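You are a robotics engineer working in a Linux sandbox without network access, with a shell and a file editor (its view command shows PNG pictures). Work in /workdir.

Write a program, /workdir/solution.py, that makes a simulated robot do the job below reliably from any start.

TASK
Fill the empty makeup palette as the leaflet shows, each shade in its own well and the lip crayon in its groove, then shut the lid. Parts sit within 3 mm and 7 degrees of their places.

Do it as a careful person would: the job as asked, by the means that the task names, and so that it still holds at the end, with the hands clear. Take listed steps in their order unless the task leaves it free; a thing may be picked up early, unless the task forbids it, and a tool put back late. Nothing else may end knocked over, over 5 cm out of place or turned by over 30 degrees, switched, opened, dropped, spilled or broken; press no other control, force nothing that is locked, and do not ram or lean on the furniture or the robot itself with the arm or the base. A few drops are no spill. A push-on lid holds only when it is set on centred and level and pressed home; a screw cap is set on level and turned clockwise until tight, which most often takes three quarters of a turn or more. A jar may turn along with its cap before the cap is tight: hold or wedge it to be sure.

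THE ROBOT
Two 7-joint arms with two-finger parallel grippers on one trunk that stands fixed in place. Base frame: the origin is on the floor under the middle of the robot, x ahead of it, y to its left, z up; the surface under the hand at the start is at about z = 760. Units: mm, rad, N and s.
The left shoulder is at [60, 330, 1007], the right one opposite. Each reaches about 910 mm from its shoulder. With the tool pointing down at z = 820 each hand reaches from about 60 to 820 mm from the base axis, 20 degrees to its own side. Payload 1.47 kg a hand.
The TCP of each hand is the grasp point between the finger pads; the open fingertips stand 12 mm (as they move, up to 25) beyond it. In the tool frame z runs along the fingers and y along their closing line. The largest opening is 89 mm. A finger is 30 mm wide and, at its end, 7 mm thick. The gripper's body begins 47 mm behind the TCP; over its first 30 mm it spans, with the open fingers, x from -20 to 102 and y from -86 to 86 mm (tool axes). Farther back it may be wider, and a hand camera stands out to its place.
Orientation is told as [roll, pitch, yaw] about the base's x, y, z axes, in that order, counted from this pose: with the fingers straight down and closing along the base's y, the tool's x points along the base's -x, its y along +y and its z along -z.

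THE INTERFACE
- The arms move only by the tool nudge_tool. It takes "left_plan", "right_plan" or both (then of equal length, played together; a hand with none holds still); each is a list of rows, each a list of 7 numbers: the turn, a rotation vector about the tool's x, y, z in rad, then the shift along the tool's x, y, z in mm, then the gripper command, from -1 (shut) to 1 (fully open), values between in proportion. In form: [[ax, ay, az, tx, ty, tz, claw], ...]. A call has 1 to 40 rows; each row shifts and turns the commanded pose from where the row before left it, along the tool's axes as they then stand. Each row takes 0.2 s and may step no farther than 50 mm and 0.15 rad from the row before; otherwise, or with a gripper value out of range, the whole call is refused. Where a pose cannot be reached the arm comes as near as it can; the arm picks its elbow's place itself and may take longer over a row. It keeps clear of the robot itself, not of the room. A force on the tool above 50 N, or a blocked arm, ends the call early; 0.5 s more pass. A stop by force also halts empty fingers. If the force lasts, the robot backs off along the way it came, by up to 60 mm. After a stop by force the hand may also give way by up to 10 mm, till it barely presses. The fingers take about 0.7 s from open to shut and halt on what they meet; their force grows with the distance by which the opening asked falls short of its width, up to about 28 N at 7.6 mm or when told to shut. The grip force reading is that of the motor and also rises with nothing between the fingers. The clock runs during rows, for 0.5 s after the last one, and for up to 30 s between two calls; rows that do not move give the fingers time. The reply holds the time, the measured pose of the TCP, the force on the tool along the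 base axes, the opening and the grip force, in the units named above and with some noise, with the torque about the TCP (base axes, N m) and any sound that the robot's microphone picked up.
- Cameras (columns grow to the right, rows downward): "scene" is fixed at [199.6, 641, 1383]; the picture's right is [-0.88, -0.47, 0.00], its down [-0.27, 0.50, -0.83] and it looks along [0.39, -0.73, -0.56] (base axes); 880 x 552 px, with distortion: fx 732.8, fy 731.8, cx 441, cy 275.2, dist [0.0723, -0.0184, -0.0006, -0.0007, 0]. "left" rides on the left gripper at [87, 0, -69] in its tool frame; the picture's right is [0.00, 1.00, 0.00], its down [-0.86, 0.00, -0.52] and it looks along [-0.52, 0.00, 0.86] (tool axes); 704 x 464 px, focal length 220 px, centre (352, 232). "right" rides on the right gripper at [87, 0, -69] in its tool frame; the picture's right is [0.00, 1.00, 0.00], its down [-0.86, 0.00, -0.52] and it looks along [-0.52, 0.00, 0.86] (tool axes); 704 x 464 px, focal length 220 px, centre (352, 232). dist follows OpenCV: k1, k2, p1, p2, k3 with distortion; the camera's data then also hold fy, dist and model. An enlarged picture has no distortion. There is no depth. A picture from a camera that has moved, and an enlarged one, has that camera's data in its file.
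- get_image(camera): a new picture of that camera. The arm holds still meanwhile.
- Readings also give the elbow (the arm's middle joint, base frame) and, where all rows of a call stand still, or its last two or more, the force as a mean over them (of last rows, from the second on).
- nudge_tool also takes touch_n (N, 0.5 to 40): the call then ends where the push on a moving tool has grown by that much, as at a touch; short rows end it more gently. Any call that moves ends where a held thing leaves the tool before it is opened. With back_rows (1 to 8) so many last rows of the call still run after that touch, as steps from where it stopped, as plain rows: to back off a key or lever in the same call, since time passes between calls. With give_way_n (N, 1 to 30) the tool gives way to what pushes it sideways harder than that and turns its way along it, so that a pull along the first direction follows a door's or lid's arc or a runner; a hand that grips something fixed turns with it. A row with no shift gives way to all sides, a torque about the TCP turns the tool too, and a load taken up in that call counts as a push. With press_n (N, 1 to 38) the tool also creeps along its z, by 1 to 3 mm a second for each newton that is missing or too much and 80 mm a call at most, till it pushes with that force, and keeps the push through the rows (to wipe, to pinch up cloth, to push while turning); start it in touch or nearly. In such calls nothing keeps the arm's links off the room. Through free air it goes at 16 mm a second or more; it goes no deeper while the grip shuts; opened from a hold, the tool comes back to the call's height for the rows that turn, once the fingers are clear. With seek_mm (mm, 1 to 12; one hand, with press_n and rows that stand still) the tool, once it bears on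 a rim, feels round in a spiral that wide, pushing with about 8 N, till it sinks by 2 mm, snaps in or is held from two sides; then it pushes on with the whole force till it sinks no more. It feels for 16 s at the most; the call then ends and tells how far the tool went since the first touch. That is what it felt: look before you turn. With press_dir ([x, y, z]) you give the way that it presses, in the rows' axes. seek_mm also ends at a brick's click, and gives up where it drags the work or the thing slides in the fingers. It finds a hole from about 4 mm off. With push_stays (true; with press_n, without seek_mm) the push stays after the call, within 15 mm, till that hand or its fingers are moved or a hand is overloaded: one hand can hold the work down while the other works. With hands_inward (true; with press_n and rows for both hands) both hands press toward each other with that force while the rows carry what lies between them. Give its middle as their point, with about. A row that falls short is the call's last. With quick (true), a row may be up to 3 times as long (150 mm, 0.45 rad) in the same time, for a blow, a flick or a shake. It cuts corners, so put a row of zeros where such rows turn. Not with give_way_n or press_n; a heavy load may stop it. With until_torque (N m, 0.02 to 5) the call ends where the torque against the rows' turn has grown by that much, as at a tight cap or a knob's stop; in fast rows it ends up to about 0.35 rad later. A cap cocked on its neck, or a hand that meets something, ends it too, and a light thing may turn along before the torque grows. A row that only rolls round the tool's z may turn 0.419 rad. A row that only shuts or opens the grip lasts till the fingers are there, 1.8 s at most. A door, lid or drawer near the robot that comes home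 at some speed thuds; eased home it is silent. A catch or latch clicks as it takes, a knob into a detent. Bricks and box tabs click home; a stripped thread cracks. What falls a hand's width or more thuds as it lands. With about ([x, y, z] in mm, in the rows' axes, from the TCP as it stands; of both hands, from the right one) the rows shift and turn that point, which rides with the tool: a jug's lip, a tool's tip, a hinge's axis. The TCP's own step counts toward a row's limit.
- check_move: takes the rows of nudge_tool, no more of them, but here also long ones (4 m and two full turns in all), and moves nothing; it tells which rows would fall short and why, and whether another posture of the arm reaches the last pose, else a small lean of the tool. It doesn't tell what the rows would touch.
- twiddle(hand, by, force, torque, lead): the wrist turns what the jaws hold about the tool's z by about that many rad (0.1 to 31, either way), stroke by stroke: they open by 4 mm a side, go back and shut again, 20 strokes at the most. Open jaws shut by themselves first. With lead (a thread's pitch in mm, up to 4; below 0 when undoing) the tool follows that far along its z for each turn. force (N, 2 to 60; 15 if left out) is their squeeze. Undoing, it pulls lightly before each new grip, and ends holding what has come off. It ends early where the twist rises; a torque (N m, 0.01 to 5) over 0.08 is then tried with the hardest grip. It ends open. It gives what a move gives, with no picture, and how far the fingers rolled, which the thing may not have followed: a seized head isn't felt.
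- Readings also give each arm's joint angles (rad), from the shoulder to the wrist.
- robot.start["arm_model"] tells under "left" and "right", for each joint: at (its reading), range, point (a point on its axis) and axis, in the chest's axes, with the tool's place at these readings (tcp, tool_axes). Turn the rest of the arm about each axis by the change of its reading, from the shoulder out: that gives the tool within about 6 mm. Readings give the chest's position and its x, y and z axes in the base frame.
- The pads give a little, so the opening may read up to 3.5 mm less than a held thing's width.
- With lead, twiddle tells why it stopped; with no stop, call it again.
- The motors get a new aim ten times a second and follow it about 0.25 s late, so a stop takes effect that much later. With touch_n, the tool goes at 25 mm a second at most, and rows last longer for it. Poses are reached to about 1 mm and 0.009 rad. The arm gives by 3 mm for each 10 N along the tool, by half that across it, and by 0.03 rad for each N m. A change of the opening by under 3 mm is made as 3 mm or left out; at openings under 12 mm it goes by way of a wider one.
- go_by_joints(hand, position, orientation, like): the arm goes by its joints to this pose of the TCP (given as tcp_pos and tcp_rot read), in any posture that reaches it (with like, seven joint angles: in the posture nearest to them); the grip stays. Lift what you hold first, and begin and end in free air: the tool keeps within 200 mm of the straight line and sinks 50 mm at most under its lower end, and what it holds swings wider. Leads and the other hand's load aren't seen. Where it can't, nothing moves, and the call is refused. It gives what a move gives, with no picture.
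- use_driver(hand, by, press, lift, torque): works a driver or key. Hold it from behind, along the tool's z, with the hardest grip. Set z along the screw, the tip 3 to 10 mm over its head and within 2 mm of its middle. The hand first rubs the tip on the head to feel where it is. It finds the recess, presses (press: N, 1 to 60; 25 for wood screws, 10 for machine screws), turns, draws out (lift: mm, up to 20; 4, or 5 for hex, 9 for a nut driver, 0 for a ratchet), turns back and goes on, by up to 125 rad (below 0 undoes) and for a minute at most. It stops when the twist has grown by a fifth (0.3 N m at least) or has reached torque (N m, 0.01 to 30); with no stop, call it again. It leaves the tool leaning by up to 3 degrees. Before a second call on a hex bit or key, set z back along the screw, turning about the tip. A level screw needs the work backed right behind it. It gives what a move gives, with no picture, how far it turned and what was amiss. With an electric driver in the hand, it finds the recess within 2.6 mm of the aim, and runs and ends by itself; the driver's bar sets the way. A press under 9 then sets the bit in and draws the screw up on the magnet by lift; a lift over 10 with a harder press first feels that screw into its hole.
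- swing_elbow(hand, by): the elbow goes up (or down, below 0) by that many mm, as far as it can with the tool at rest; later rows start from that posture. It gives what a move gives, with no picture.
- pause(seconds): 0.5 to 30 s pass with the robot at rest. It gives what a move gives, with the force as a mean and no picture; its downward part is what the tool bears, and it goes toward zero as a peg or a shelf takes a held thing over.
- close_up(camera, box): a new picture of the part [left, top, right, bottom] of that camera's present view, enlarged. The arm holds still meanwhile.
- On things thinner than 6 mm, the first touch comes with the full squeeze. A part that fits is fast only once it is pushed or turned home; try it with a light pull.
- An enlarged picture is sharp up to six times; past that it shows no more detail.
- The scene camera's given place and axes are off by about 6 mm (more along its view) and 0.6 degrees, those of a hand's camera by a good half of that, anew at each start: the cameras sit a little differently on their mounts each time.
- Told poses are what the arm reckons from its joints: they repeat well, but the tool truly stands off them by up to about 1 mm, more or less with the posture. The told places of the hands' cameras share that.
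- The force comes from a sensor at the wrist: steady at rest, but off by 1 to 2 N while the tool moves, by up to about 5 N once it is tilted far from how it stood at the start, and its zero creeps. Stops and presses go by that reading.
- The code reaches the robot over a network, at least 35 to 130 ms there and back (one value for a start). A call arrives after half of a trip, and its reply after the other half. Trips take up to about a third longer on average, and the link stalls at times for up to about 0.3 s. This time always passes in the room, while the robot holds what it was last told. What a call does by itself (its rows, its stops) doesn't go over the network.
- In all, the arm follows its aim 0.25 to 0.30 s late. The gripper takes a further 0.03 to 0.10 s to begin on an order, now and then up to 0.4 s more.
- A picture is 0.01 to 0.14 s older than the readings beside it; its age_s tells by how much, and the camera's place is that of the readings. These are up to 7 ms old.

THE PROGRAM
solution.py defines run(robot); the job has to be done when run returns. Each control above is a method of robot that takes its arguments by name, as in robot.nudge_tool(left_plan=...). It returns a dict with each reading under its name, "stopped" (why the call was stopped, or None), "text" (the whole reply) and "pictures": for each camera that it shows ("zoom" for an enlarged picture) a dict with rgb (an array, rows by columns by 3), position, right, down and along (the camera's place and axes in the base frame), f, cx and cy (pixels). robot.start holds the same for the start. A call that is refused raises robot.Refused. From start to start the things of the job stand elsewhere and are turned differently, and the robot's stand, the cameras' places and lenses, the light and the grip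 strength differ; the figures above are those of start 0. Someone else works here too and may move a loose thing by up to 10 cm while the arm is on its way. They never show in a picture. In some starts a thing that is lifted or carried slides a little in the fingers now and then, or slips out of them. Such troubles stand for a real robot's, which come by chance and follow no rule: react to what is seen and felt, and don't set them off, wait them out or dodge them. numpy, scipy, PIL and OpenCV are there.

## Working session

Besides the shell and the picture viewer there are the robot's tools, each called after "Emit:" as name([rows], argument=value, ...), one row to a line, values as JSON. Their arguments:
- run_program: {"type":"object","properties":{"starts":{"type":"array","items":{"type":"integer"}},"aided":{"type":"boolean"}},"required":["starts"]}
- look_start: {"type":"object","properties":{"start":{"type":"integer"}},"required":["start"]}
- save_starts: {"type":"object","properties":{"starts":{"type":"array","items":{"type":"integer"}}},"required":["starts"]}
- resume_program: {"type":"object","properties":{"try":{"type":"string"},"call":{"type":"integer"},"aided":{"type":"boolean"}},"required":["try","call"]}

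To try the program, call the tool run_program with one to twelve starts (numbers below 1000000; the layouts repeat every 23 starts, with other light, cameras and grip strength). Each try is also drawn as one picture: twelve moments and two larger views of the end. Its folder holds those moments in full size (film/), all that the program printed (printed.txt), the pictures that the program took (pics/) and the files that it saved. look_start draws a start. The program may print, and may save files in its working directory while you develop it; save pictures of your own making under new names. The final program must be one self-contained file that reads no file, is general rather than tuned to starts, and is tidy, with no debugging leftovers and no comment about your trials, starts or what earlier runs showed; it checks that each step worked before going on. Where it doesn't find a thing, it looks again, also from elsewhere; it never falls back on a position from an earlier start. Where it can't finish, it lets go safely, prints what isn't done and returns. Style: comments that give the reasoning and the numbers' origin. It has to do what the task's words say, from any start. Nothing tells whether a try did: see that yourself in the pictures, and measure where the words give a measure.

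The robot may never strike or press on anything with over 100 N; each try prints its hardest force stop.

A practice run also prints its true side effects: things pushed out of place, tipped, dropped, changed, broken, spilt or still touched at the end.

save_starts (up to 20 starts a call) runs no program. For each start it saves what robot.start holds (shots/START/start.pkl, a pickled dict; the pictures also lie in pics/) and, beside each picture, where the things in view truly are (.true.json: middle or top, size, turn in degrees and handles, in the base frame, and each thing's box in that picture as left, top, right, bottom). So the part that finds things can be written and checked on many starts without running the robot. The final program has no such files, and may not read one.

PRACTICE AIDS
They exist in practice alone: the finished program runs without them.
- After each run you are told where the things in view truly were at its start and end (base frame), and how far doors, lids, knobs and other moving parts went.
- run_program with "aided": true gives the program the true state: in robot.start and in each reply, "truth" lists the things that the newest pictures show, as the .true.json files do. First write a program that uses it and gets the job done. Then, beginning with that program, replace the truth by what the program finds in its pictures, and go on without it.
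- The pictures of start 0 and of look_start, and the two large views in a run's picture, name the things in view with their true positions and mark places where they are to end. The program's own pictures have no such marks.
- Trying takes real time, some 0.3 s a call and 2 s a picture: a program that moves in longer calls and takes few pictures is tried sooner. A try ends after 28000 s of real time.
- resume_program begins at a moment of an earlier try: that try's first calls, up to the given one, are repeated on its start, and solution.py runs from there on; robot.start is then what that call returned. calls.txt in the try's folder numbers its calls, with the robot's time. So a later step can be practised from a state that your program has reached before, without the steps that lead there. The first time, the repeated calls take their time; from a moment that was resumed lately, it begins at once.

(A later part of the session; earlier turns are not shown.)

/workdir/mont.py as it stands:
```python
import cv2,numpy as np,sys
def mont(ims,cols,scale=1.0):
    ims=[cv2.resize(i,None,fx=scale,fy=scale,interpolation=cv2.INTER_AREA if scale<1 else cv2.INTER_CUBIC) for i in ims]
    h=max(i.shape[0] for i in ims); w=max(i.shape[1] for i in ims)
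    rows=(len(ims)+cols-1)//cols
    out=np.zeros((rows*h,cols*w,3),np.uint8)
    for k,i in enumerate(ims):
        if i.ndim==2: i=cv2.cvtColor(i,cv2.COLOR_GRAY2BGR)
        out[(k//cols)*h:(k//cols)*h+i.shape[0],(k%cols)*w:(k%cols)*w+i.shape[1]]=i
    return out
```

View /workdir/v/sc0.png

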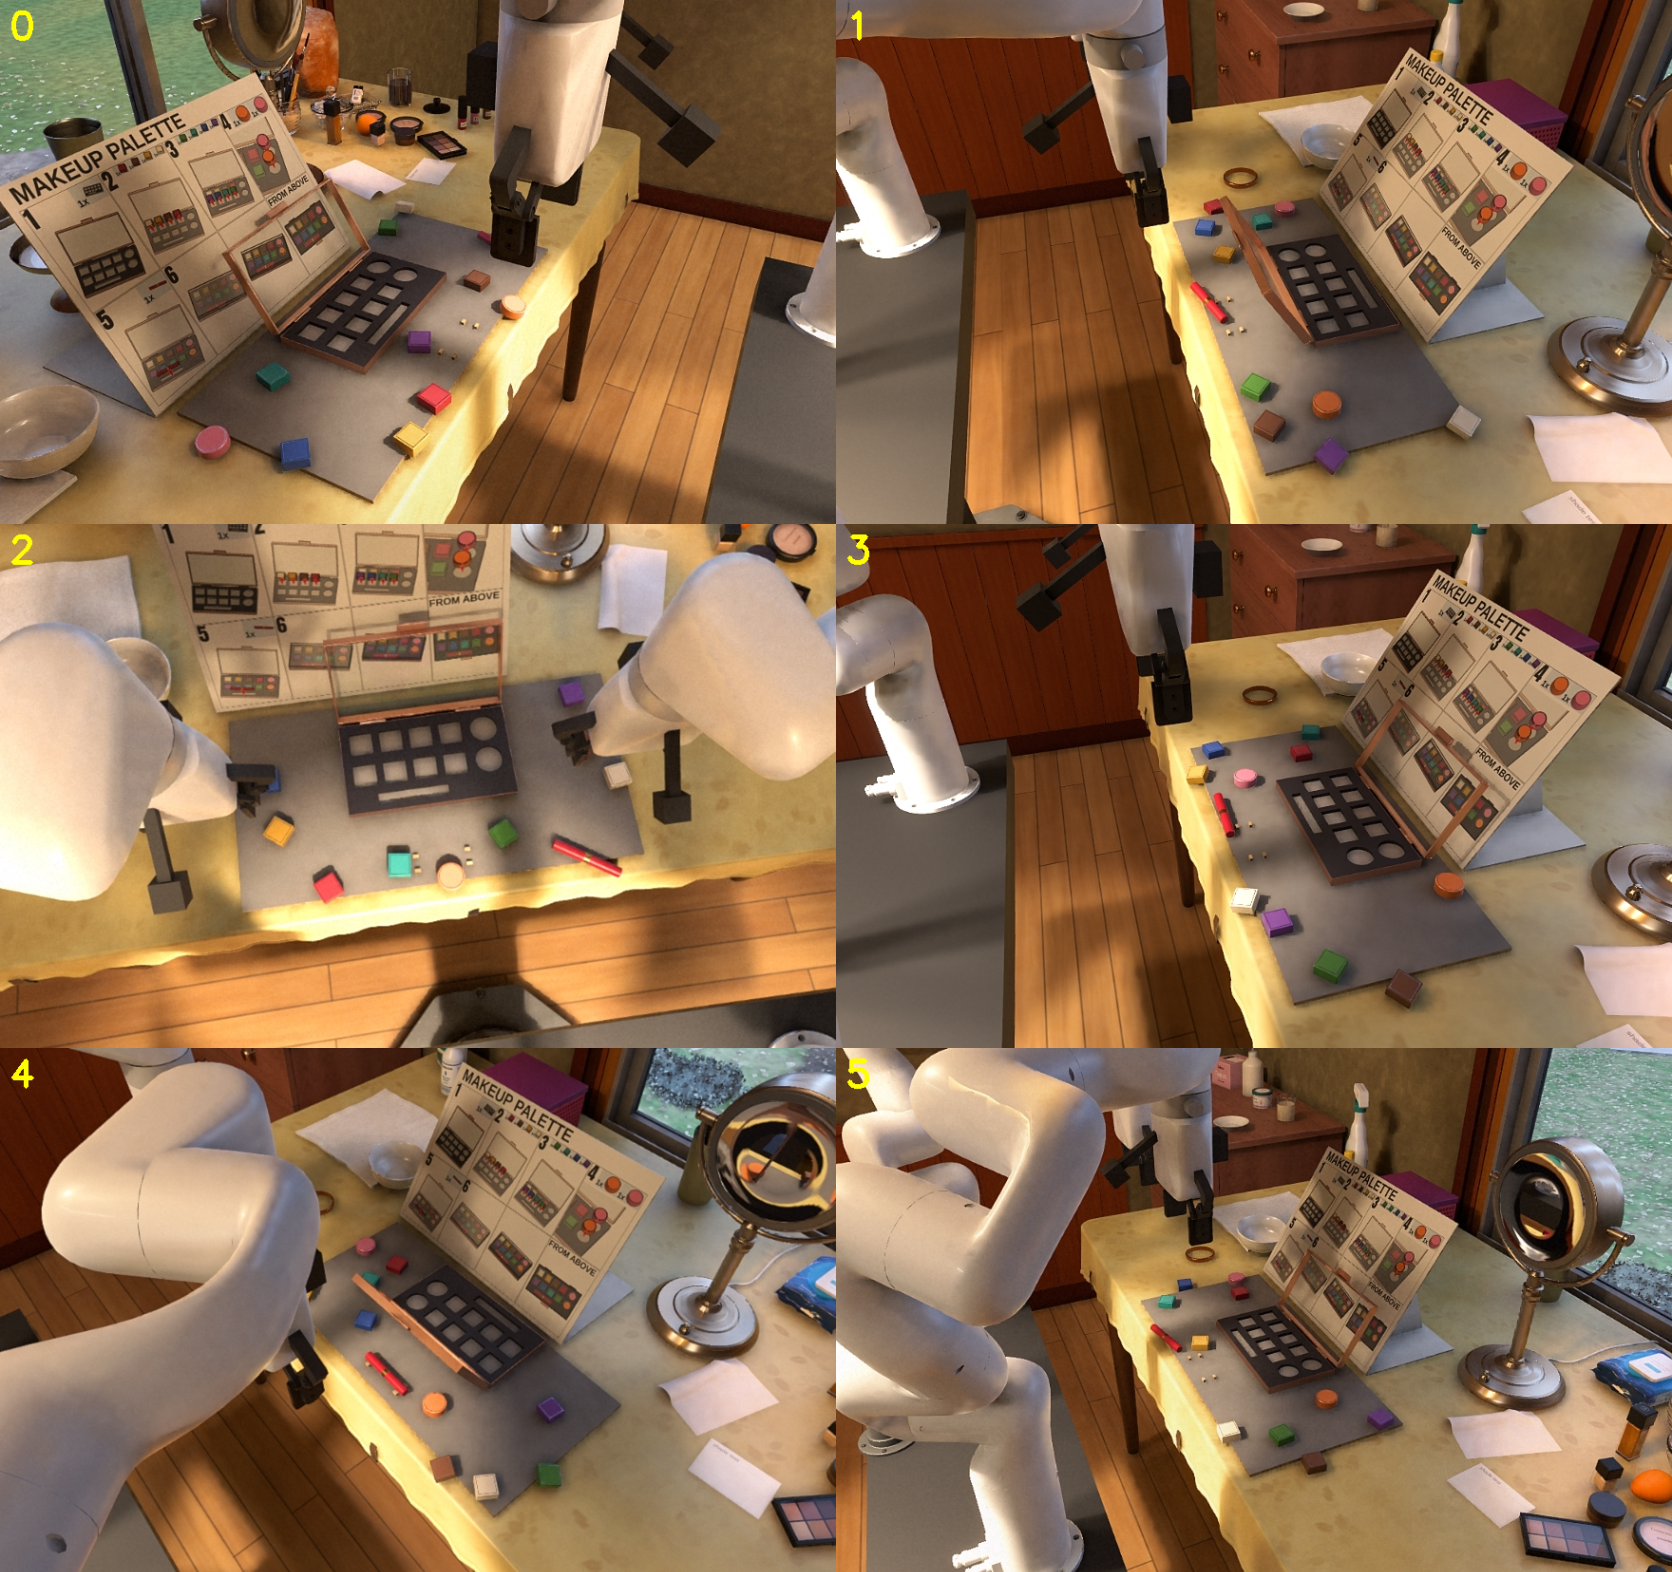

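View /workdir/v/sc1.png

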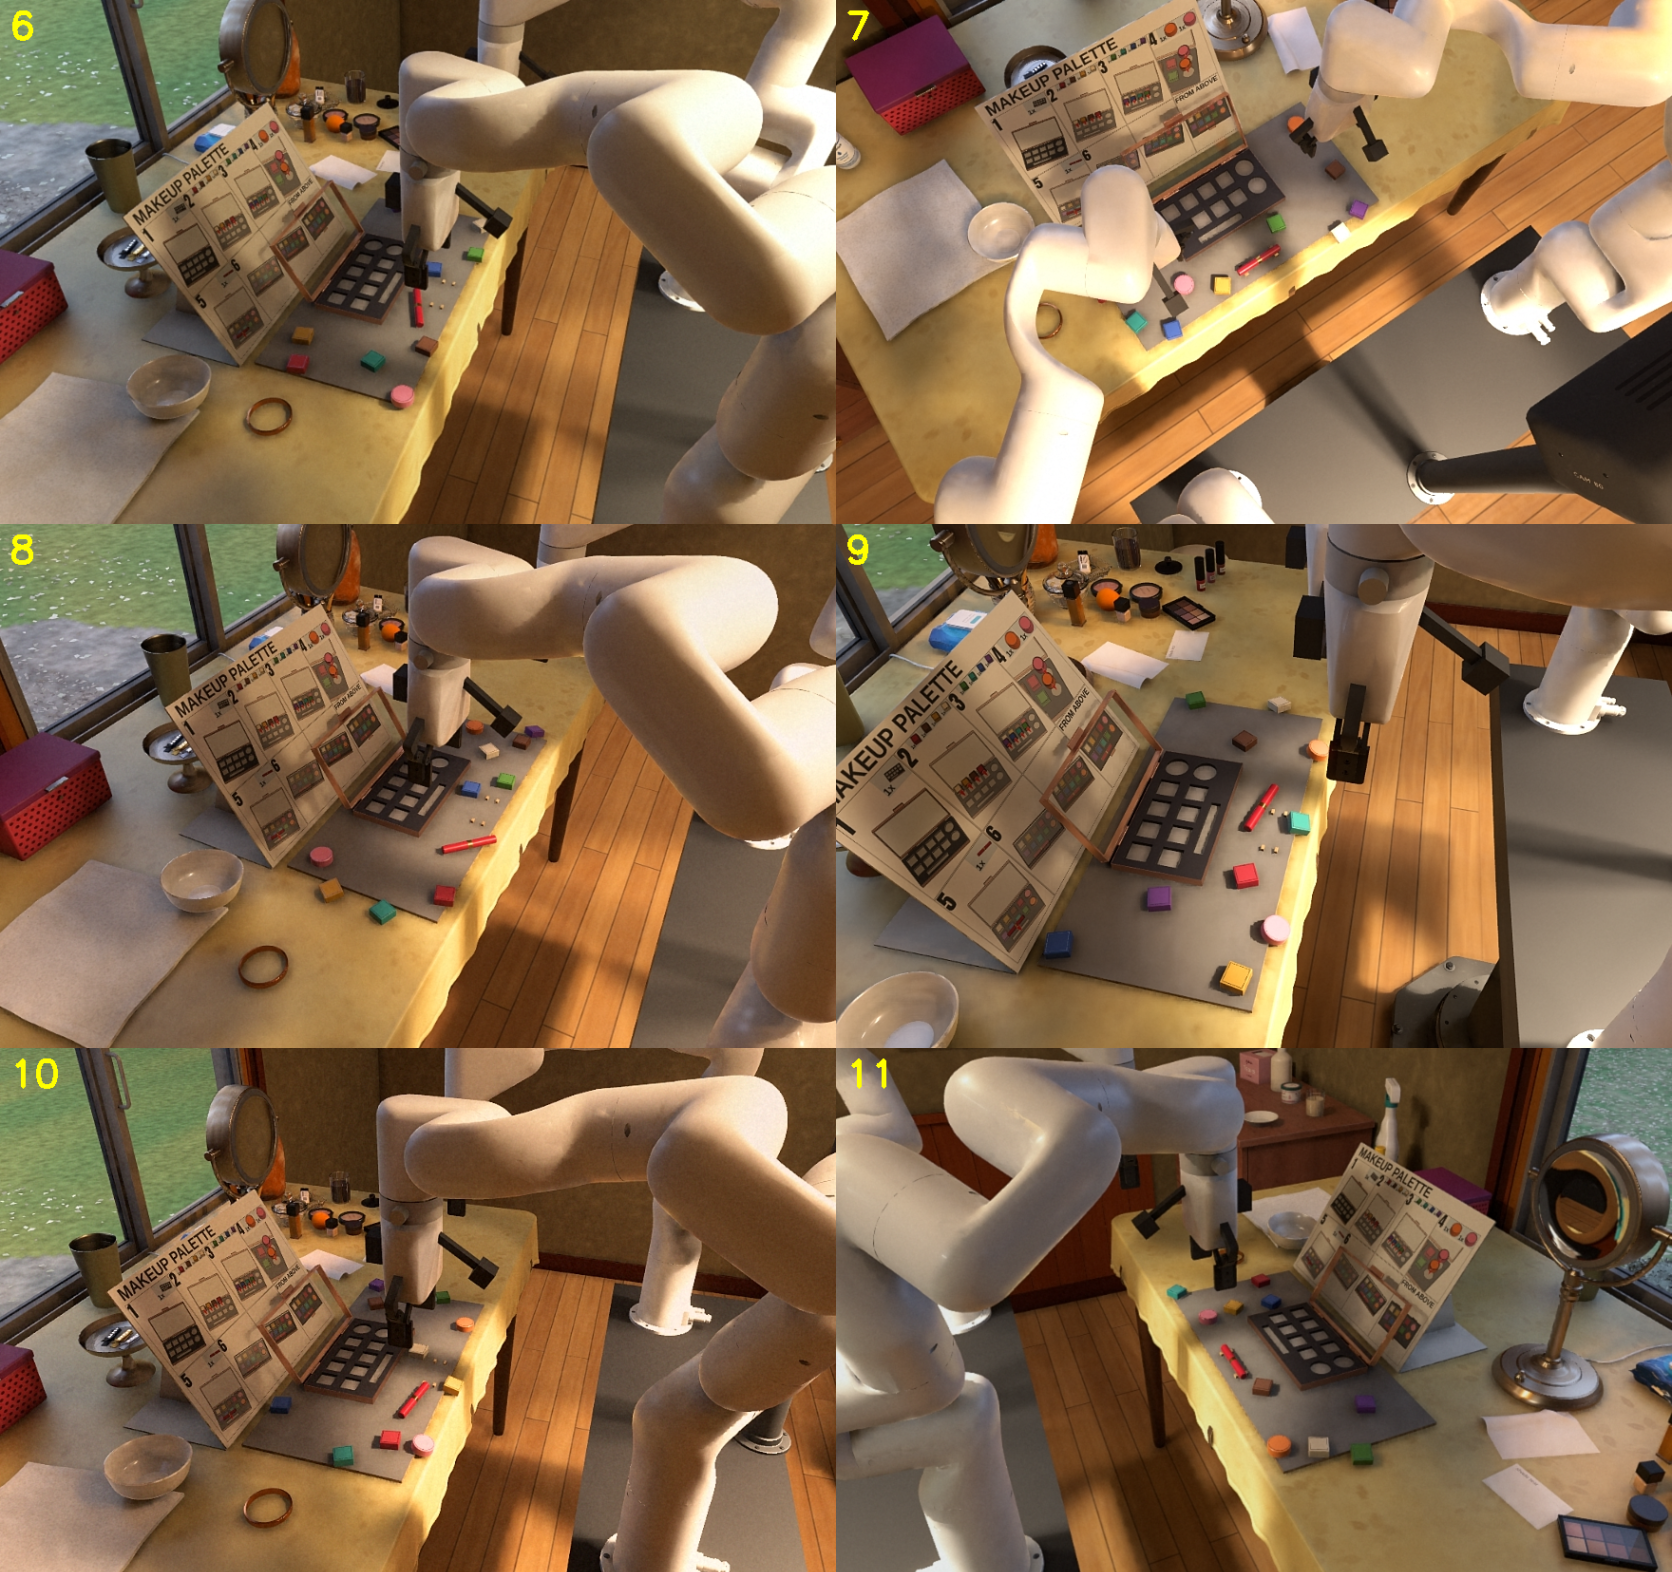

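View /workdir/v/sc2.png

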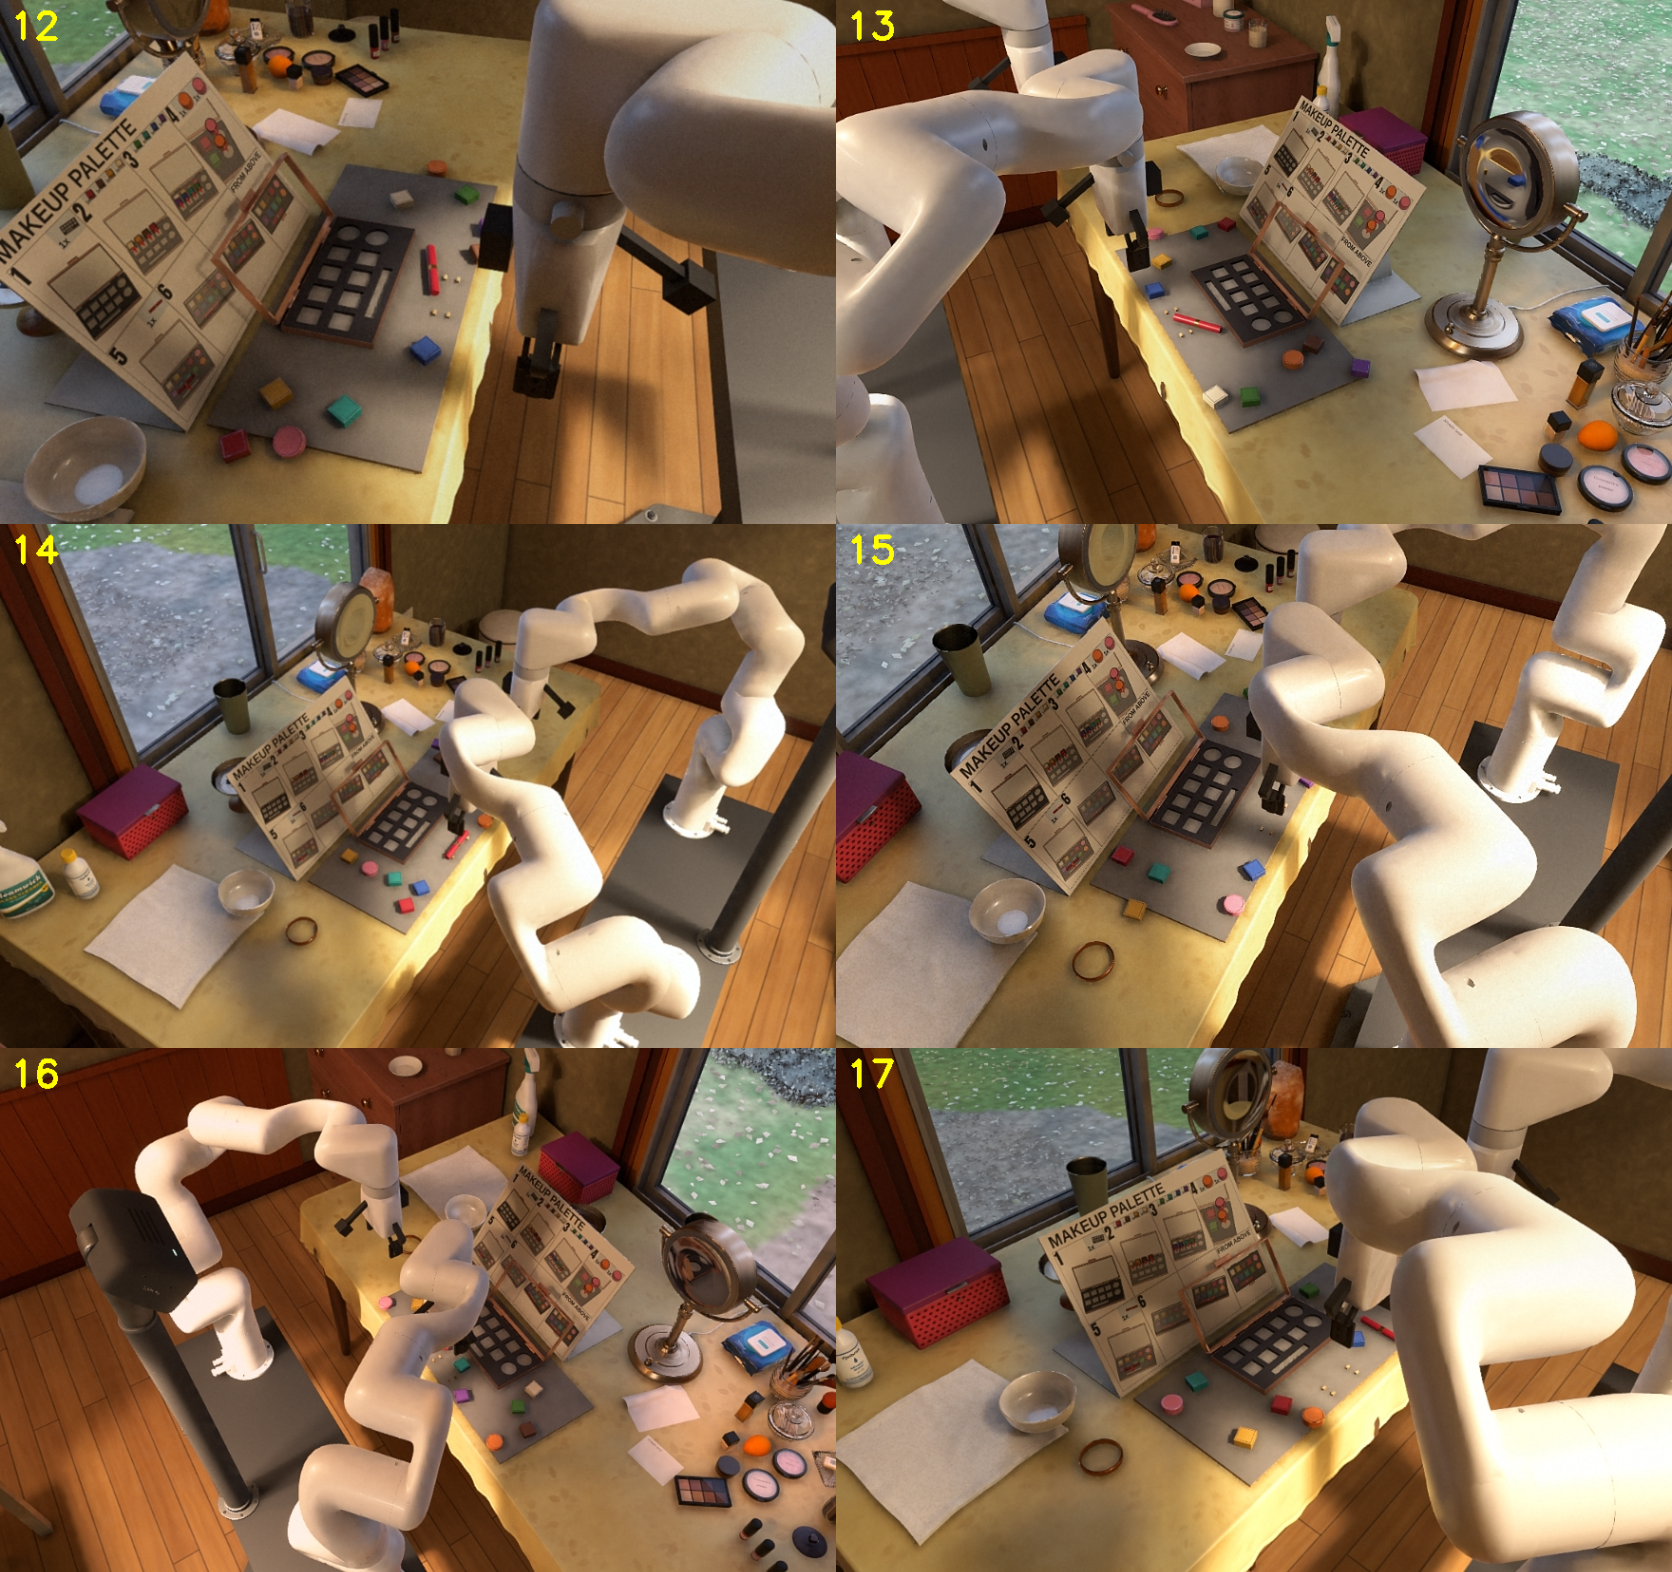

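```bash
cd /workdir; ls
```

```text
mont.py
pics
shots
start0
v
```

```bash
cd /workdir; cat > base_exp.py <<'E'
import numpy as np, cv2, pickle
from scipy.spatial.transform import Rotation as Rot
R0=np.diag([-1.,1,-1])
def ori(roll=0,pitch=0,yaw=0): return Rot.from_euler('xyz',[roll,pitch,yaw]).as_matrix()@R0
class B:
    def __init__(s,robot):
        s.r=robot; s.last=robot.start; s.grip={'left':1.,'right':1.}
    def pose(s,h): return np.array(s.last[h+'_tcp_pos']), ori(*s.last[h+'_tcp_rot'])
    def rows(s,p0,Ra,p1,Rb,g,step=40,astep=0.13):
        rv=Rot.from_matrix(Ra.T@Rb).as_rotvec()
        n=max(1,int(np.ceil(max(np.linalg.norm(p1-p0)/step,np.linalg.norm(rv)/astep))))
        out=[];R=Ra
        for i in range(n):
            out.append([*map(float,rv/n),*map(float,R.T@((p1-p0)/n)),float(g)])
            R=R@Rot.from_rotvec(rv/n).as_matrix()
        return out
    def go(s,h,p,R=None,g=None,step=40,extra=0,**kw):
        p0,Ra=s.pose(h); R=Ra if R is None else R
        if g is not None: s.grip[h]=g
        rows=s.rows(p0,Ra,np.array(p,float),R,s.grip[h],step)+[[0,0,0,0,0,0,s.grip[h]]]*extra
        while rows:
            s.last=s.r.nudge_tool(**{h+'_plan':rows[:40]},**kw); rows=rows[40:]
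        q,Rq=s.pose(h)
        print('go',h,np.round(p,1),'err',np.round(q-p,1),np.round(Rot.from_matrix(Rq@R.T).as_rotvec(),3),'F',s.last[h+'_force'],'w',s.last[h+'_gripper_width'],s.last[h+'_finger_force'],s.last['stopped'],'t',s.last['time'],list(s.last.get('pictures',{})))
        return s.last
E
cat base_exp.py > solution.py; cat >> solution.py <<'E'
def run(robot):
    b=B(robot)
    T={t['name']:t for t in robot.start['truth']} if isinstance(robot.start['truth'],list) else None
    print(type(robot.start['truth']))
    bx,by,_=T['project board']['centre']
    b.go('left',[400,330,1100],ori())
    r=b.go('right',[bx-50,by,1050],ori(0,-0.3,0))
    print(r['text'])
    r=robot.get_image(camera='right'); print(r['text'])
    r=robot.close_up(camera='right',box=[200,150,504,400]); print(r['text'], {k:(v if k!='rgb' else v.shape) for k,v in r['pictures']['zoom'].items()})
    b.go('right',[bx+50,by,1080],ori(0,-0.5,0))
    r=robot.get_image(camera='right')
    r=robot.close_up(camera='right',box=[176,116,528,348])
    b.go('right',[bx+35,by,950],ori(0,0.3,0))
    r=robot.get_image(camera='right')
    r=robot.close_up(camera='right',box=[176,116,528,348])
    robot.get_image(camera='scene')
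E
```

```text
(no output)
```

Emit:
run_program(starts=[0], aided=true)

```text
start 0: the program ran to its end; ended at 8 s after 11 calls; force stops 0; side effects: none; picture: runs/003_start0/film.png
truly, at the start (base frame, mm): refill case middle [637.0, -20.0, 773.0], turned -90.0 degrees; eyeshadow refill middle [731.0, -293.0, 773.0], turned -73.0 degrees; eyeshadow refill middle [468.0, 165.0, 773.0], turned 78.0 degrees; eyeshadow refill middle [528.0, -147.0, 773.0], turned 82.0 degrees; eyeshadow refill middle [474.0, 98.0, 773.0], turned 76.0 degrees; eyeshadow refill middle [538.0, 15.0, 773.0], turned -64.0 degrees; eyeshadow refill middle [570.0, 242.0, 773.0], turned 41.0 degrees; eyeshadow refill middle [668.0, 156.0, 773.0], turned -16.0 degrees; eyeshadow refill middle [721.0, -218.0, 773.0], turned -157.0 degrees; blush refill middle [664.0, 268.0, 769.0], turned -123.0 degrees; blush refill middle [458.0, -115.0, 771.0], turned -6.0 degrees; lip crayon middle [534.0, -250.0, 773.0], turned -24.0 degrees; project board middle [602.0, -20.0, 765.0], turned -90.0 degrees; refill case lid middle [746.0, -20.0, 833.0], turned to 120.0 degrees (shut 0.0, open 120.0)
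truly, at the end (base frame, mm): refill case middle [637.0, -20.0, 773.0], turned -90.0 degrees; eyeshadow refill middle [731.0, -293.0, 773.0], turned -73.0 degrees; eyeshadow refill middle [468.0, 165.0, 773.0], turned 78.0 degrees; eyeshadow refill middle [528.0, -147.0, 773.0], turned 82.0 degrees; eyeshadow refill middle [474.0, 98.0, 773.0], turned 76.0 degrees; eyeshadow refill middle [538.0, 15.0, 773.0], turned -64.0 degrees; eyeshadow refill middle [570.0, 242.0, 773.0], turned 41.0 degrees; eyeshadow refill middle [668.0, 156.0, 773.0], turned -16.0 degrees; eyeshadow refill middle [721.0, -218.0, 773.0], turned -157.0 degrees; blush refill middle [664.0, 268.0, 769.0], turned -123.0 degrees; blush refill middle [458.0, -115.0, 771.0], turned -6.0 degrees; lip crayon middle [534.0, -250.0, 773.0], turned -24.0 degrees; refill case lid middle [746.0, -20.0, 833.0], turned to 120.0 degrees (shut 0.0, open 120.0); project board middle [602.0, -20.0, 765.0], turned -90.0 degrees; palette leaflet middle [850.0, 55.0, 893.0], turned -90.0 degrees; bangle middle [643.0, 413.0, 765.0], turned -77.0 degrees
truly, parts that move: refill case lid turns from 0 (shut) to 120 (open) degrees: 120 at the start, 120 to 120 on the way, 120 at the end; mirror head turns from 0 (shut) to 180 (open) degrees: 0 at the start, 0 to 0 on the way, 0 at the end; mirror light knob turns from 0 (shut) to 120 (open) degrees: 0 at the start, 0 to 0 on the way, 0 at the end
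<class 'list'>
go left [ 400  330 1100] err [-0.4  0.7  0.5] [-0.004  0.002 -0.002] F [-0.1, -0.2, -0.2] w 89.0 0.0 None t 1.4 []
go right [ 552.  -20. 1050.] err [ 0.7  0.4 -0.1] [-0.002  0.005 -0.003] F [0.5, -0.1, 0.2] w 89.0 0.1 None t 3.1 []
time: 3.1
left_tcp_pos: [399.1, 330.1, 1100.3]
left_tcp_rot: [0.0, 0.0, -0.002]
left_force: [-0.1, -0.1, 0.0]
left_moment: [0.01, -0.03, -0.01]
left_gripper_width: 89.0
left_finger_force: 0.1
left_joint angles: [0.97, -0.649, -0.661, 2.08, -0.38, 1.599, -2.74]
left_elbow: [5.0, 467.0, 1264.9]
right_tcp_pos: [552.7, -19.6, 1049.9]
right_tcp_rot: [-0.002, -0.295, -0.002]
right_force: [0.5, -0.1, 0.2]
right_moment: [0.04, 0.02, 0.01]
right_gripper_width: 89.0
right_finger_force: 0.1
right_joint angles: [1.491, 0.265, -0.986, 1.688, 0.075, 1.051, -2.62]
right_elbow: [112.1, -229.0, 1282.0]
right joints allow a turn about the tool's z of: [6.283, -0.524]
chest position: [0.1, -0.1, 1007.0]
chest axes: [[1.0, 0.0, -0.0001], [0.0, 1.0, 0.0], [0.0001, 0.0, 1.0]]
taken
1.86 times; it has an f, cx and cy of its own {'position': array([ 450.4,  -19.1, 1089.9]), 'right': array([-6.e-04,  1.e+00, -6.e-04]), 'down': array([0.6665, 0.0008, 0.7455]), 'along': array([ 0.7456, -0.    , -0.6665]), 'f': 408.8, 'cx': 352.0, 'cy': 152.2, 'age_s': 0.044, 'rgb': (464, 704, 3)}
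go right [ 652.  -20. 1080.] err [-0.6  0.4 -0.1] [-0.002 -0.001  0.002] F [-0.2, -0.8, -0.3] w 89.0 0.1 None t 4.8 []
go right [637. -20. 950.] err [ 2.4 -0.2 27.4] [ 0.004 -0.174  0.004] F [-0.1, -0.5, 0.1] w 89.0 0.0 None t 7.1 []
```

```bash
cd /workdir; ls runs/003_start0 runs/003_start0/pics; cat runs/003_start0/calls.txt | cut -c1-200; python3 -c "
from mont import *
import glob
fs=sorted(glob.glob('runs/003_start0/pics/*.png'));print(fs)
cv2.imwrite('v/a.png',mont([cv2.imread(f)[::-1,::-1] for f in fs if '000' not in f and 'scene' not in f],2))
"
```

```text
runs/003_start0:
calls.txt
film
film.png
pics
printed.txt
solution.py

runs/003_start0/pics:
000_left.json
000_left.png
000_right.json
000_right.png
000_scene.json
000_scene.png
003_right.json
003_right.png
004_zoom.json
004_zoom.png
006_right.json
006_right.png
007_zoom.json
007_zoom.png
010_right.json
010_right.png
011_zoom.json
011_zoom.png
012_scene.json
012_scene.png
1 1.4 s nudge_tool
2 3.1 s nudge_tool
3 3.2 s get_image
4 3.4 s close_up
5 4.8 s nudge_tool
6 5.0 s get_image
7 5.1 s close_up
8 7.1 s nudge_tool
9 7.3 s get_image
10 7.4 s close_up
11 7.6 s get_image
['runs/003_start0/pics/000_left.png', 'runs/003_start0/pics/000_right.png', 'runs/003_start0/pics/000_scene.png', 'runs/003_start0/pics/003_right.png', 'runs/003_start0/pics/004_zoom.png', 'runs/003_start0/pics/006_right.png', 'runs/003_start0/pics/007_zoom.png', 'runs/003_start0/pics/010_right.png', 'runs/003_start0/pics/011_zoom.png', 'runs/003_start0/pics/012_scene.png']
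```

View /workdir/v/a.png

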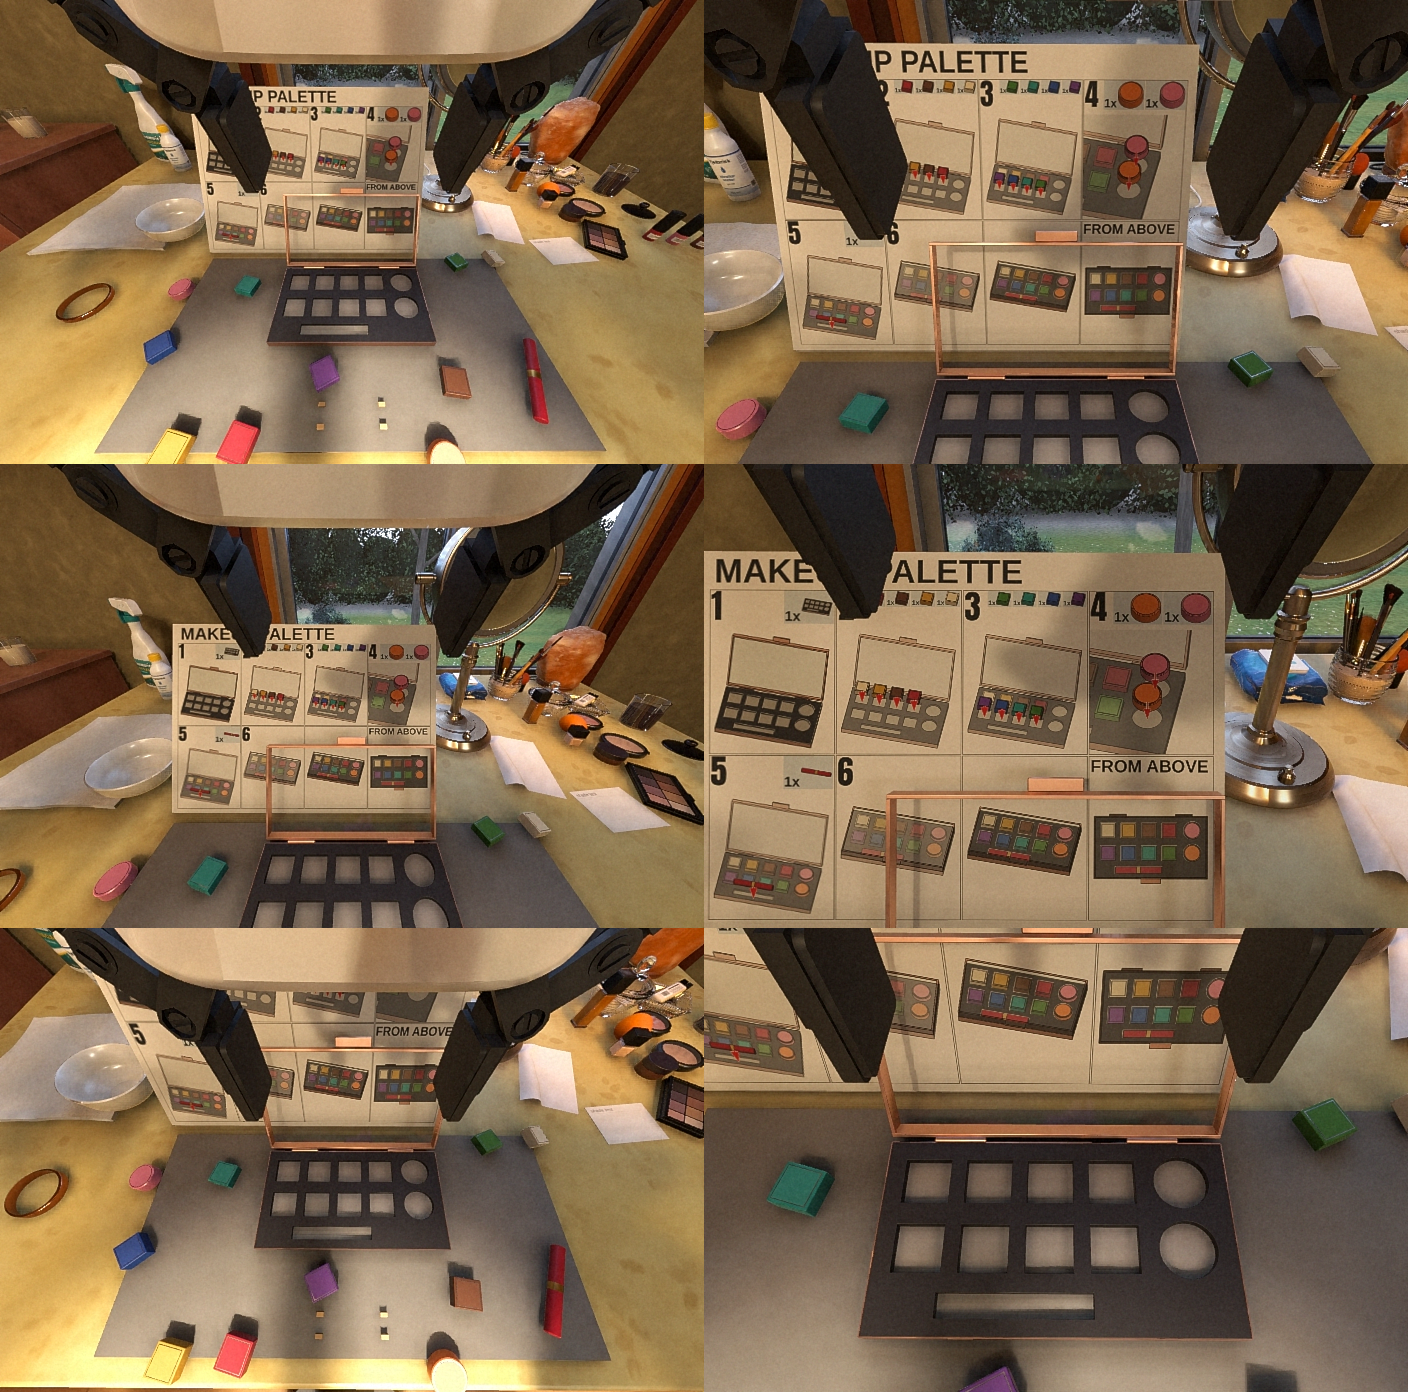

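```bash
cd /workdir; cat >> base_exp.py <<'E'
def proj(p,X):
    d=np.asarray(X,float)-p['position']
    z=d@p['along']; return np.stack([p['cx']+p['f']*(d@p['right'])/z,p['cy']+p['f']*(d@p['down'])/z],-1)
def camof(b,h):
    p,R=b.pose(h); a=np.radians(31.2)
    return dict(position=p+R@[87,0,-69],right=R@[0,1,0],down=R@[-np.cos(a),0,-np.sin(a)],along=R@[-np.sin(a),0,np.cos(a)],f=220.3,cx=352,cy=232)
def zoom(b,h,X,k):
    u,v=proj(camof(b,h),X); w,hh=352/k,232/k
    u=np.clip(u,w,704-w); v=np.clip(v,hh,464-hh)
    return b.r.close_up(camera=h,box=[int(u-w),int(v-hh),int(u+w),int(v+hh)])
E
cat base_exp.py > solution.py; cat >> solution.py <<'E'
def run(robot):
    b=B(robot)
    b.go('left',[400,330,1100],ori())
    b.go('right',[534,-250,850],ori(0,0,-0.42))
    zoom(b,'right',[534,-250,773],2.2)
    b.go('right',[528,-147,830],ori(0,0,-0.14))
    zoom(b,'right',[528,-147,773],4)
    b.go('right',[640,-70,830],ori(0,0,0))
    zoom(b,'right',[650,-80,773],2.5)
    b.go('right',[670,-90,930],ori(0,-0.5,0))
    zoom(b,'right',[795,-95,825],4)
    b.go('right',[600,-20,900],ori(0,0,0),g=-1,extra=4)
    robot.get_image(camera='right')
    b.go('right',[600,-20,900],ori(0,0,0),g=-0.3,extra=4)
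    robot.get_image(camera='right')
E
```

```text
(no output)
```

Emit:
run_program(starts=[0])

```text
start 0: the program ran to its end; ended at 12 s after 13 calls; force stops 0; side effects: none; picture: runs/004_start0/film.png
truly, at the start (base frame, mm): refill case middle [637.0, -20.0, 773.0], turned -90.0 degrees; eyeshadow refill middle [731.0, -293.0, 773.0], turned -73.0 degrees; eyeshadow refill middle [468.0, 165.0, 773.0], turned 78.0 degrees; eyeshadow refill middle [528.0, -147.0, 773.0], turned 82.0 degrees; eyeshadow refill middle [474.0, 98.0, 773.0], turned 76.0 degrees; eyeshadow refill middle [538.0, 15.0, 773.0], turned -64.0 degrees; eyeshadow refill middle [570.0, 242.0, 773.0], turned 41.0 degrees; eyeshadow refill middle [668.0, 156.0, 773.0], turned -16.0 degrees; eyeshadow refill middle [721.0, -218.0, 773.0], turned -157.0 degrees; blush refill middle [664.0, 268.0, 769.0], turned -123.0 degrees; blush refill middle [458.0, -115.0, 771.0], turned -6.0 degrees; lip crayon middle [534.0, -250.0, 773.0], turned -24.0 degrees; project board middle [602.0, -20.0, 765.0], turned -90.0 degrees; refill case lid middle [746.0, -20.0, 833.0], turned to 120.0 degrees (shut 0.0, open 120.0)
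truly, at the end (base frame, mm): refill case middle [637.0, -20.0, 773.0], turned -90.0 degrees; eyeshadow refill middle [731.0, -293.0, 773.0], turned -73.0 degrees; eyeshadow refill middle [468.0, 165.0, 773.0], turned 78.0 degrees; eyeshadow refill middle [528.0, -147.0, 773.0], turned 82.0 degrees; eyeshadow refill middle [474.0, 98.0, 773.0], turned 76.0 degrees; eyeshadow refill middle [538.0, 15.0, 773.0], turned -64.0 degrees; eyeshadow refill middle [570.0, 242.0, 773.0], turned 41.0 degrees; eyeshadow refill middle [668.0, 156.0, 773.0], turned -16.0 degrees; eyeshadow refill middle [721.0, -218.0, 773.0], turned -157.0 degrees; blush refill middle [664.0, 268.0, 769.0], turned -123.0 degrees; blush refill middle [458.0, -115.0, 771.0], turned -6.0 degrees; lip crayon middle [534.0, -250.0, 773.0], turned -24.0 degrees; project board middle [602.0, -20.0, 765.0], turned -90.0 degrees; refill case lid middle [746.0, -20.0, 833.0], turned to 120.0 degrees (shut 0.0, open 120.0); palette leaflet middle [850.0, 55.0, 893.0], turned -90.0 degrees; mirror light knob middle [912.0, -271.0, 790.0], turned to 0.0 degrees (shut 0.0, open 120.0)
truly, parts that move: refill case lid turns from 0 (shut) to 120 (open) degrees: 120 at the start, 120 to 120 on the way, 120 at the end; mirror light knob turns from 0 (shut) to 120 (open) degrees: 0 at the start, 0 to 0 on the way, 0 at the end
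go left [ 400  330 1100] err [-0.5  0.2  0.1] [-0.004  0.002 -0.004] F [0.0, -0.6, 0.0] w 89.0 0.0 None t 1.4 []
go right [ 534 -250  850] err [-0.1  0.2  0.4] [-0.     0.004  0.001] F [0.1, 0.0, 0.6] w 89.0 0.0 None t 3.5 []
go right [ 528 -147  830] err [ 0.3  0.  -0.1] [-0.006 -0.004 -0.003] F [-0.2, -0.4, -0.2] w 89.0 0.0 None t 4.8 []
go right [640 -70 830] err [-0.1 -0.6 -0.5] [0.004 0.003 0.002] F [0.3, -0.3, -0.1] w 89.0 0.0 None t 6.5 []
go right [670 -90 930] err [-1.   0.3  0.8] [0.004 0.003 0.005] F [-0.4, -0.2, -0.5] w 89.0 0.1 None t 8.1 []
go right [600 -20 900] err [ 0.3  0.6 -0.4] [-0.003 -0.007 -0.004] F [0.3, 0.0, -0.2] w 0.0 22.7 None t 10.4 []
go right [600 -20 900] err [ 1.  -0.3 -0.4] [ 0.003 -0.002 -0.004] F [0.1, -0.2, 0.3] w 30.7 0.0 None t 12.2 []
```

```bash
cd /workdir; cat > show.py <<'E'
import sys,glob
from mont import *
d=sorted(glob.glob('runs/'+sys.argv[1]+'*'))[-1]
fs=[f for f in sorted(glob.glob(d+'/pics/*.png')) if '/000_' not in f]
if len(sys.argv)>2: fs=[f for f in fs if str(int(f.split('/')[-1].split('_')[0])) in sys.argv[2].split(',')]
ims=[]
for f in fs:
    i=cv2.imread(f)
    if 'scene' not in f: i=i[::-1,::-1].copy()
    cv2.putText(i,f.split('/')[-1],(5,20),0,0.6,(0,255,255),2); ims.append(i)
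cv2.imwrite('v/a.png',mont(ims,int(sys.argv[3]) if len(sys.argv)>3 else 2,float(sys.argv[4]) if len(sys.argv)>4 else 1))
E
python3 show.py ''
```

```text
(no output)
```

View /workdir/v/a.png

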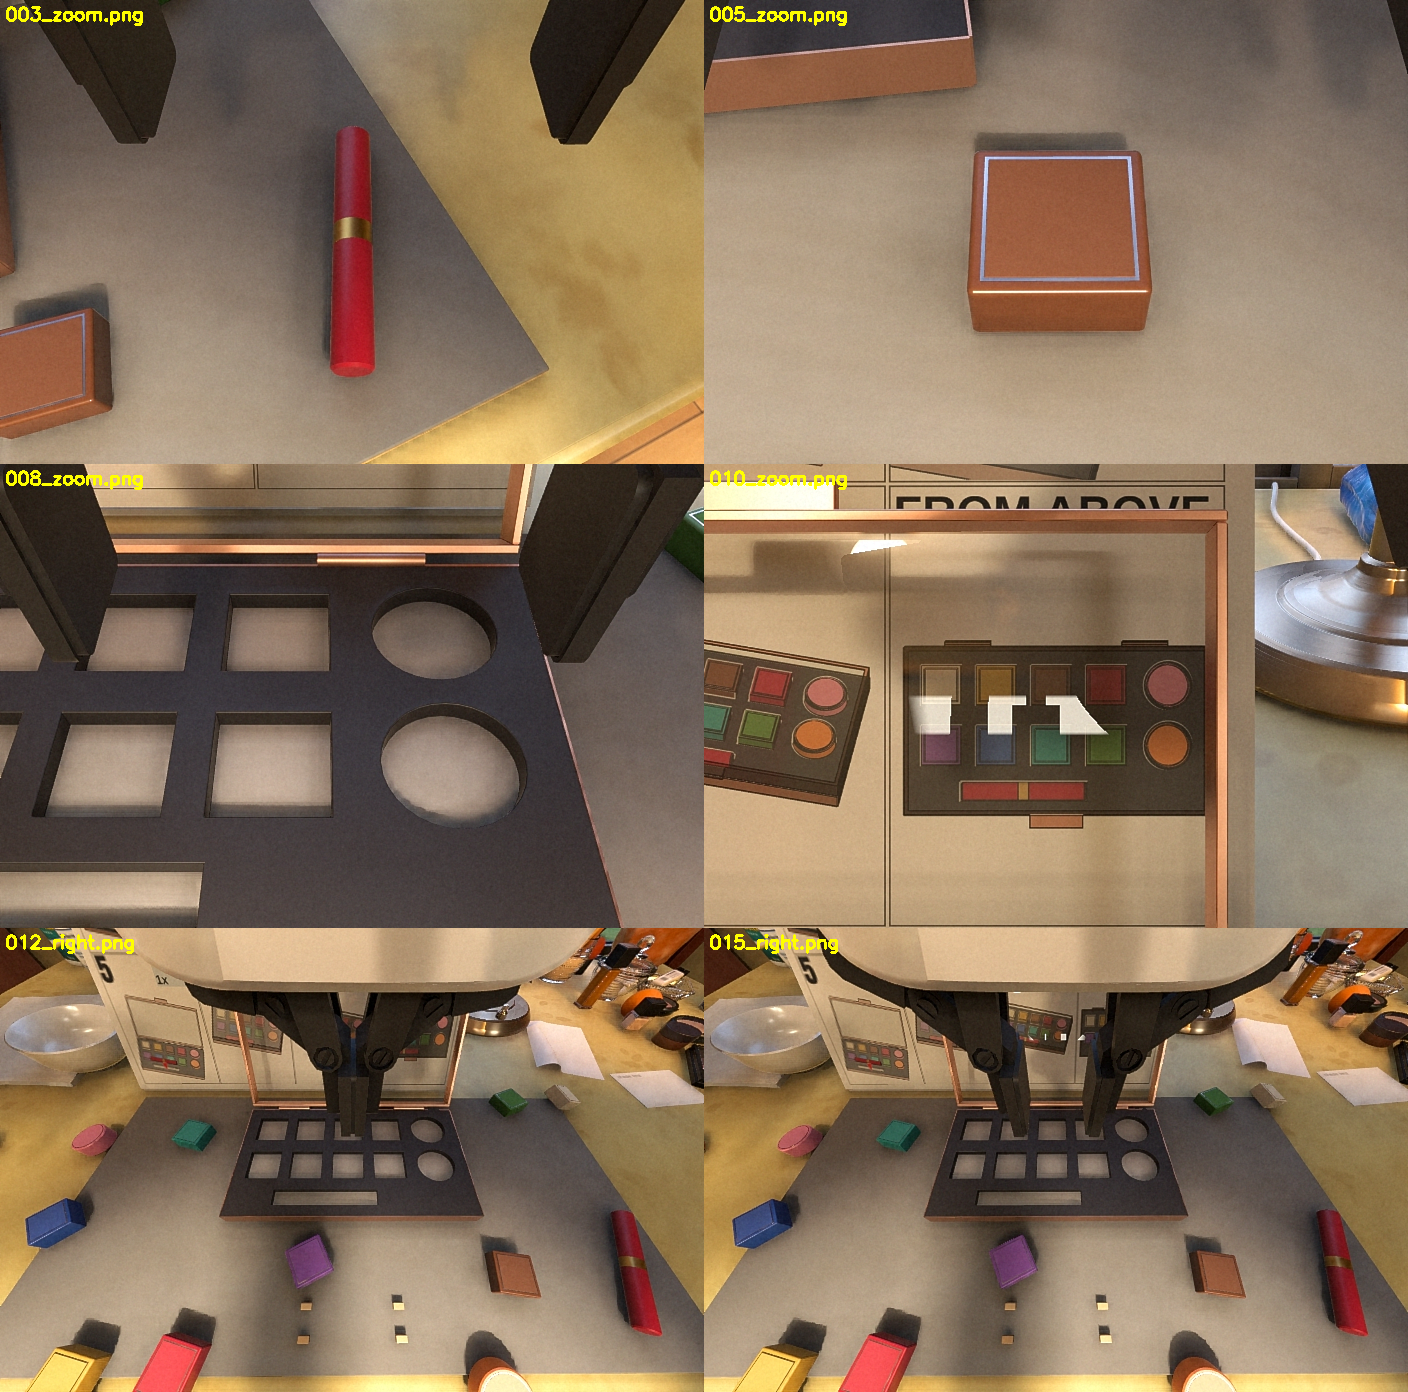

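```bash
cd /workdir; cat base_exp.py > solution.py; cat >> solution.py <<'E'
def run(robot):
    b=B(robot)
    b.go('left',[400,400,1100],ori())
    C=[637,-20,780]
    for p,o,k in [([620,-20,900],(0,0,0),1.8),([640,-20,960],(0,0,0),2),([600,-80,870],(0,0,-0.7),1.5),([620,-80,900],(0,0,-1.57),1.3),([560,-20,830],(0,0,0),1.4),([620,-130,930],(0,0,-1.57),1.5),([600,-150,900],(0,0,0.3),1.4)]:
        b.go('right',p,ori(*o),extra=1)
        zoom(b,'right',C,k)
    # the hand seen from the side
    b.go('right',[520,120,950],ori(0,0,0),g=-0.3)
    b.go('left',[480,420,850],ori(-0.5,0,0)@Rot.from_rotvec([0,0,-1.57]).as_matrix())
    robot.get_image(camera='left')
    robot.get_image(camera='scene')
    b.go('right',[520,120,900],ori(0,0,-1.1),g=-0.3)
    robot.get_image(camera='scene')
    b.go('right',[520,120,900],ori(0,0,-2.67),g=-0.3)
    robot.get_image(camera='scene')
E
sed -i 's/ori(-0.5,0,0)@Rot.from_rotvec(\[0,0,-1.57\]).as_matrix()/ori(0,0,0.2)/; s/\[480,420,850\]/[300,450,1100]/' solution.py
```

```text
(no output)
```

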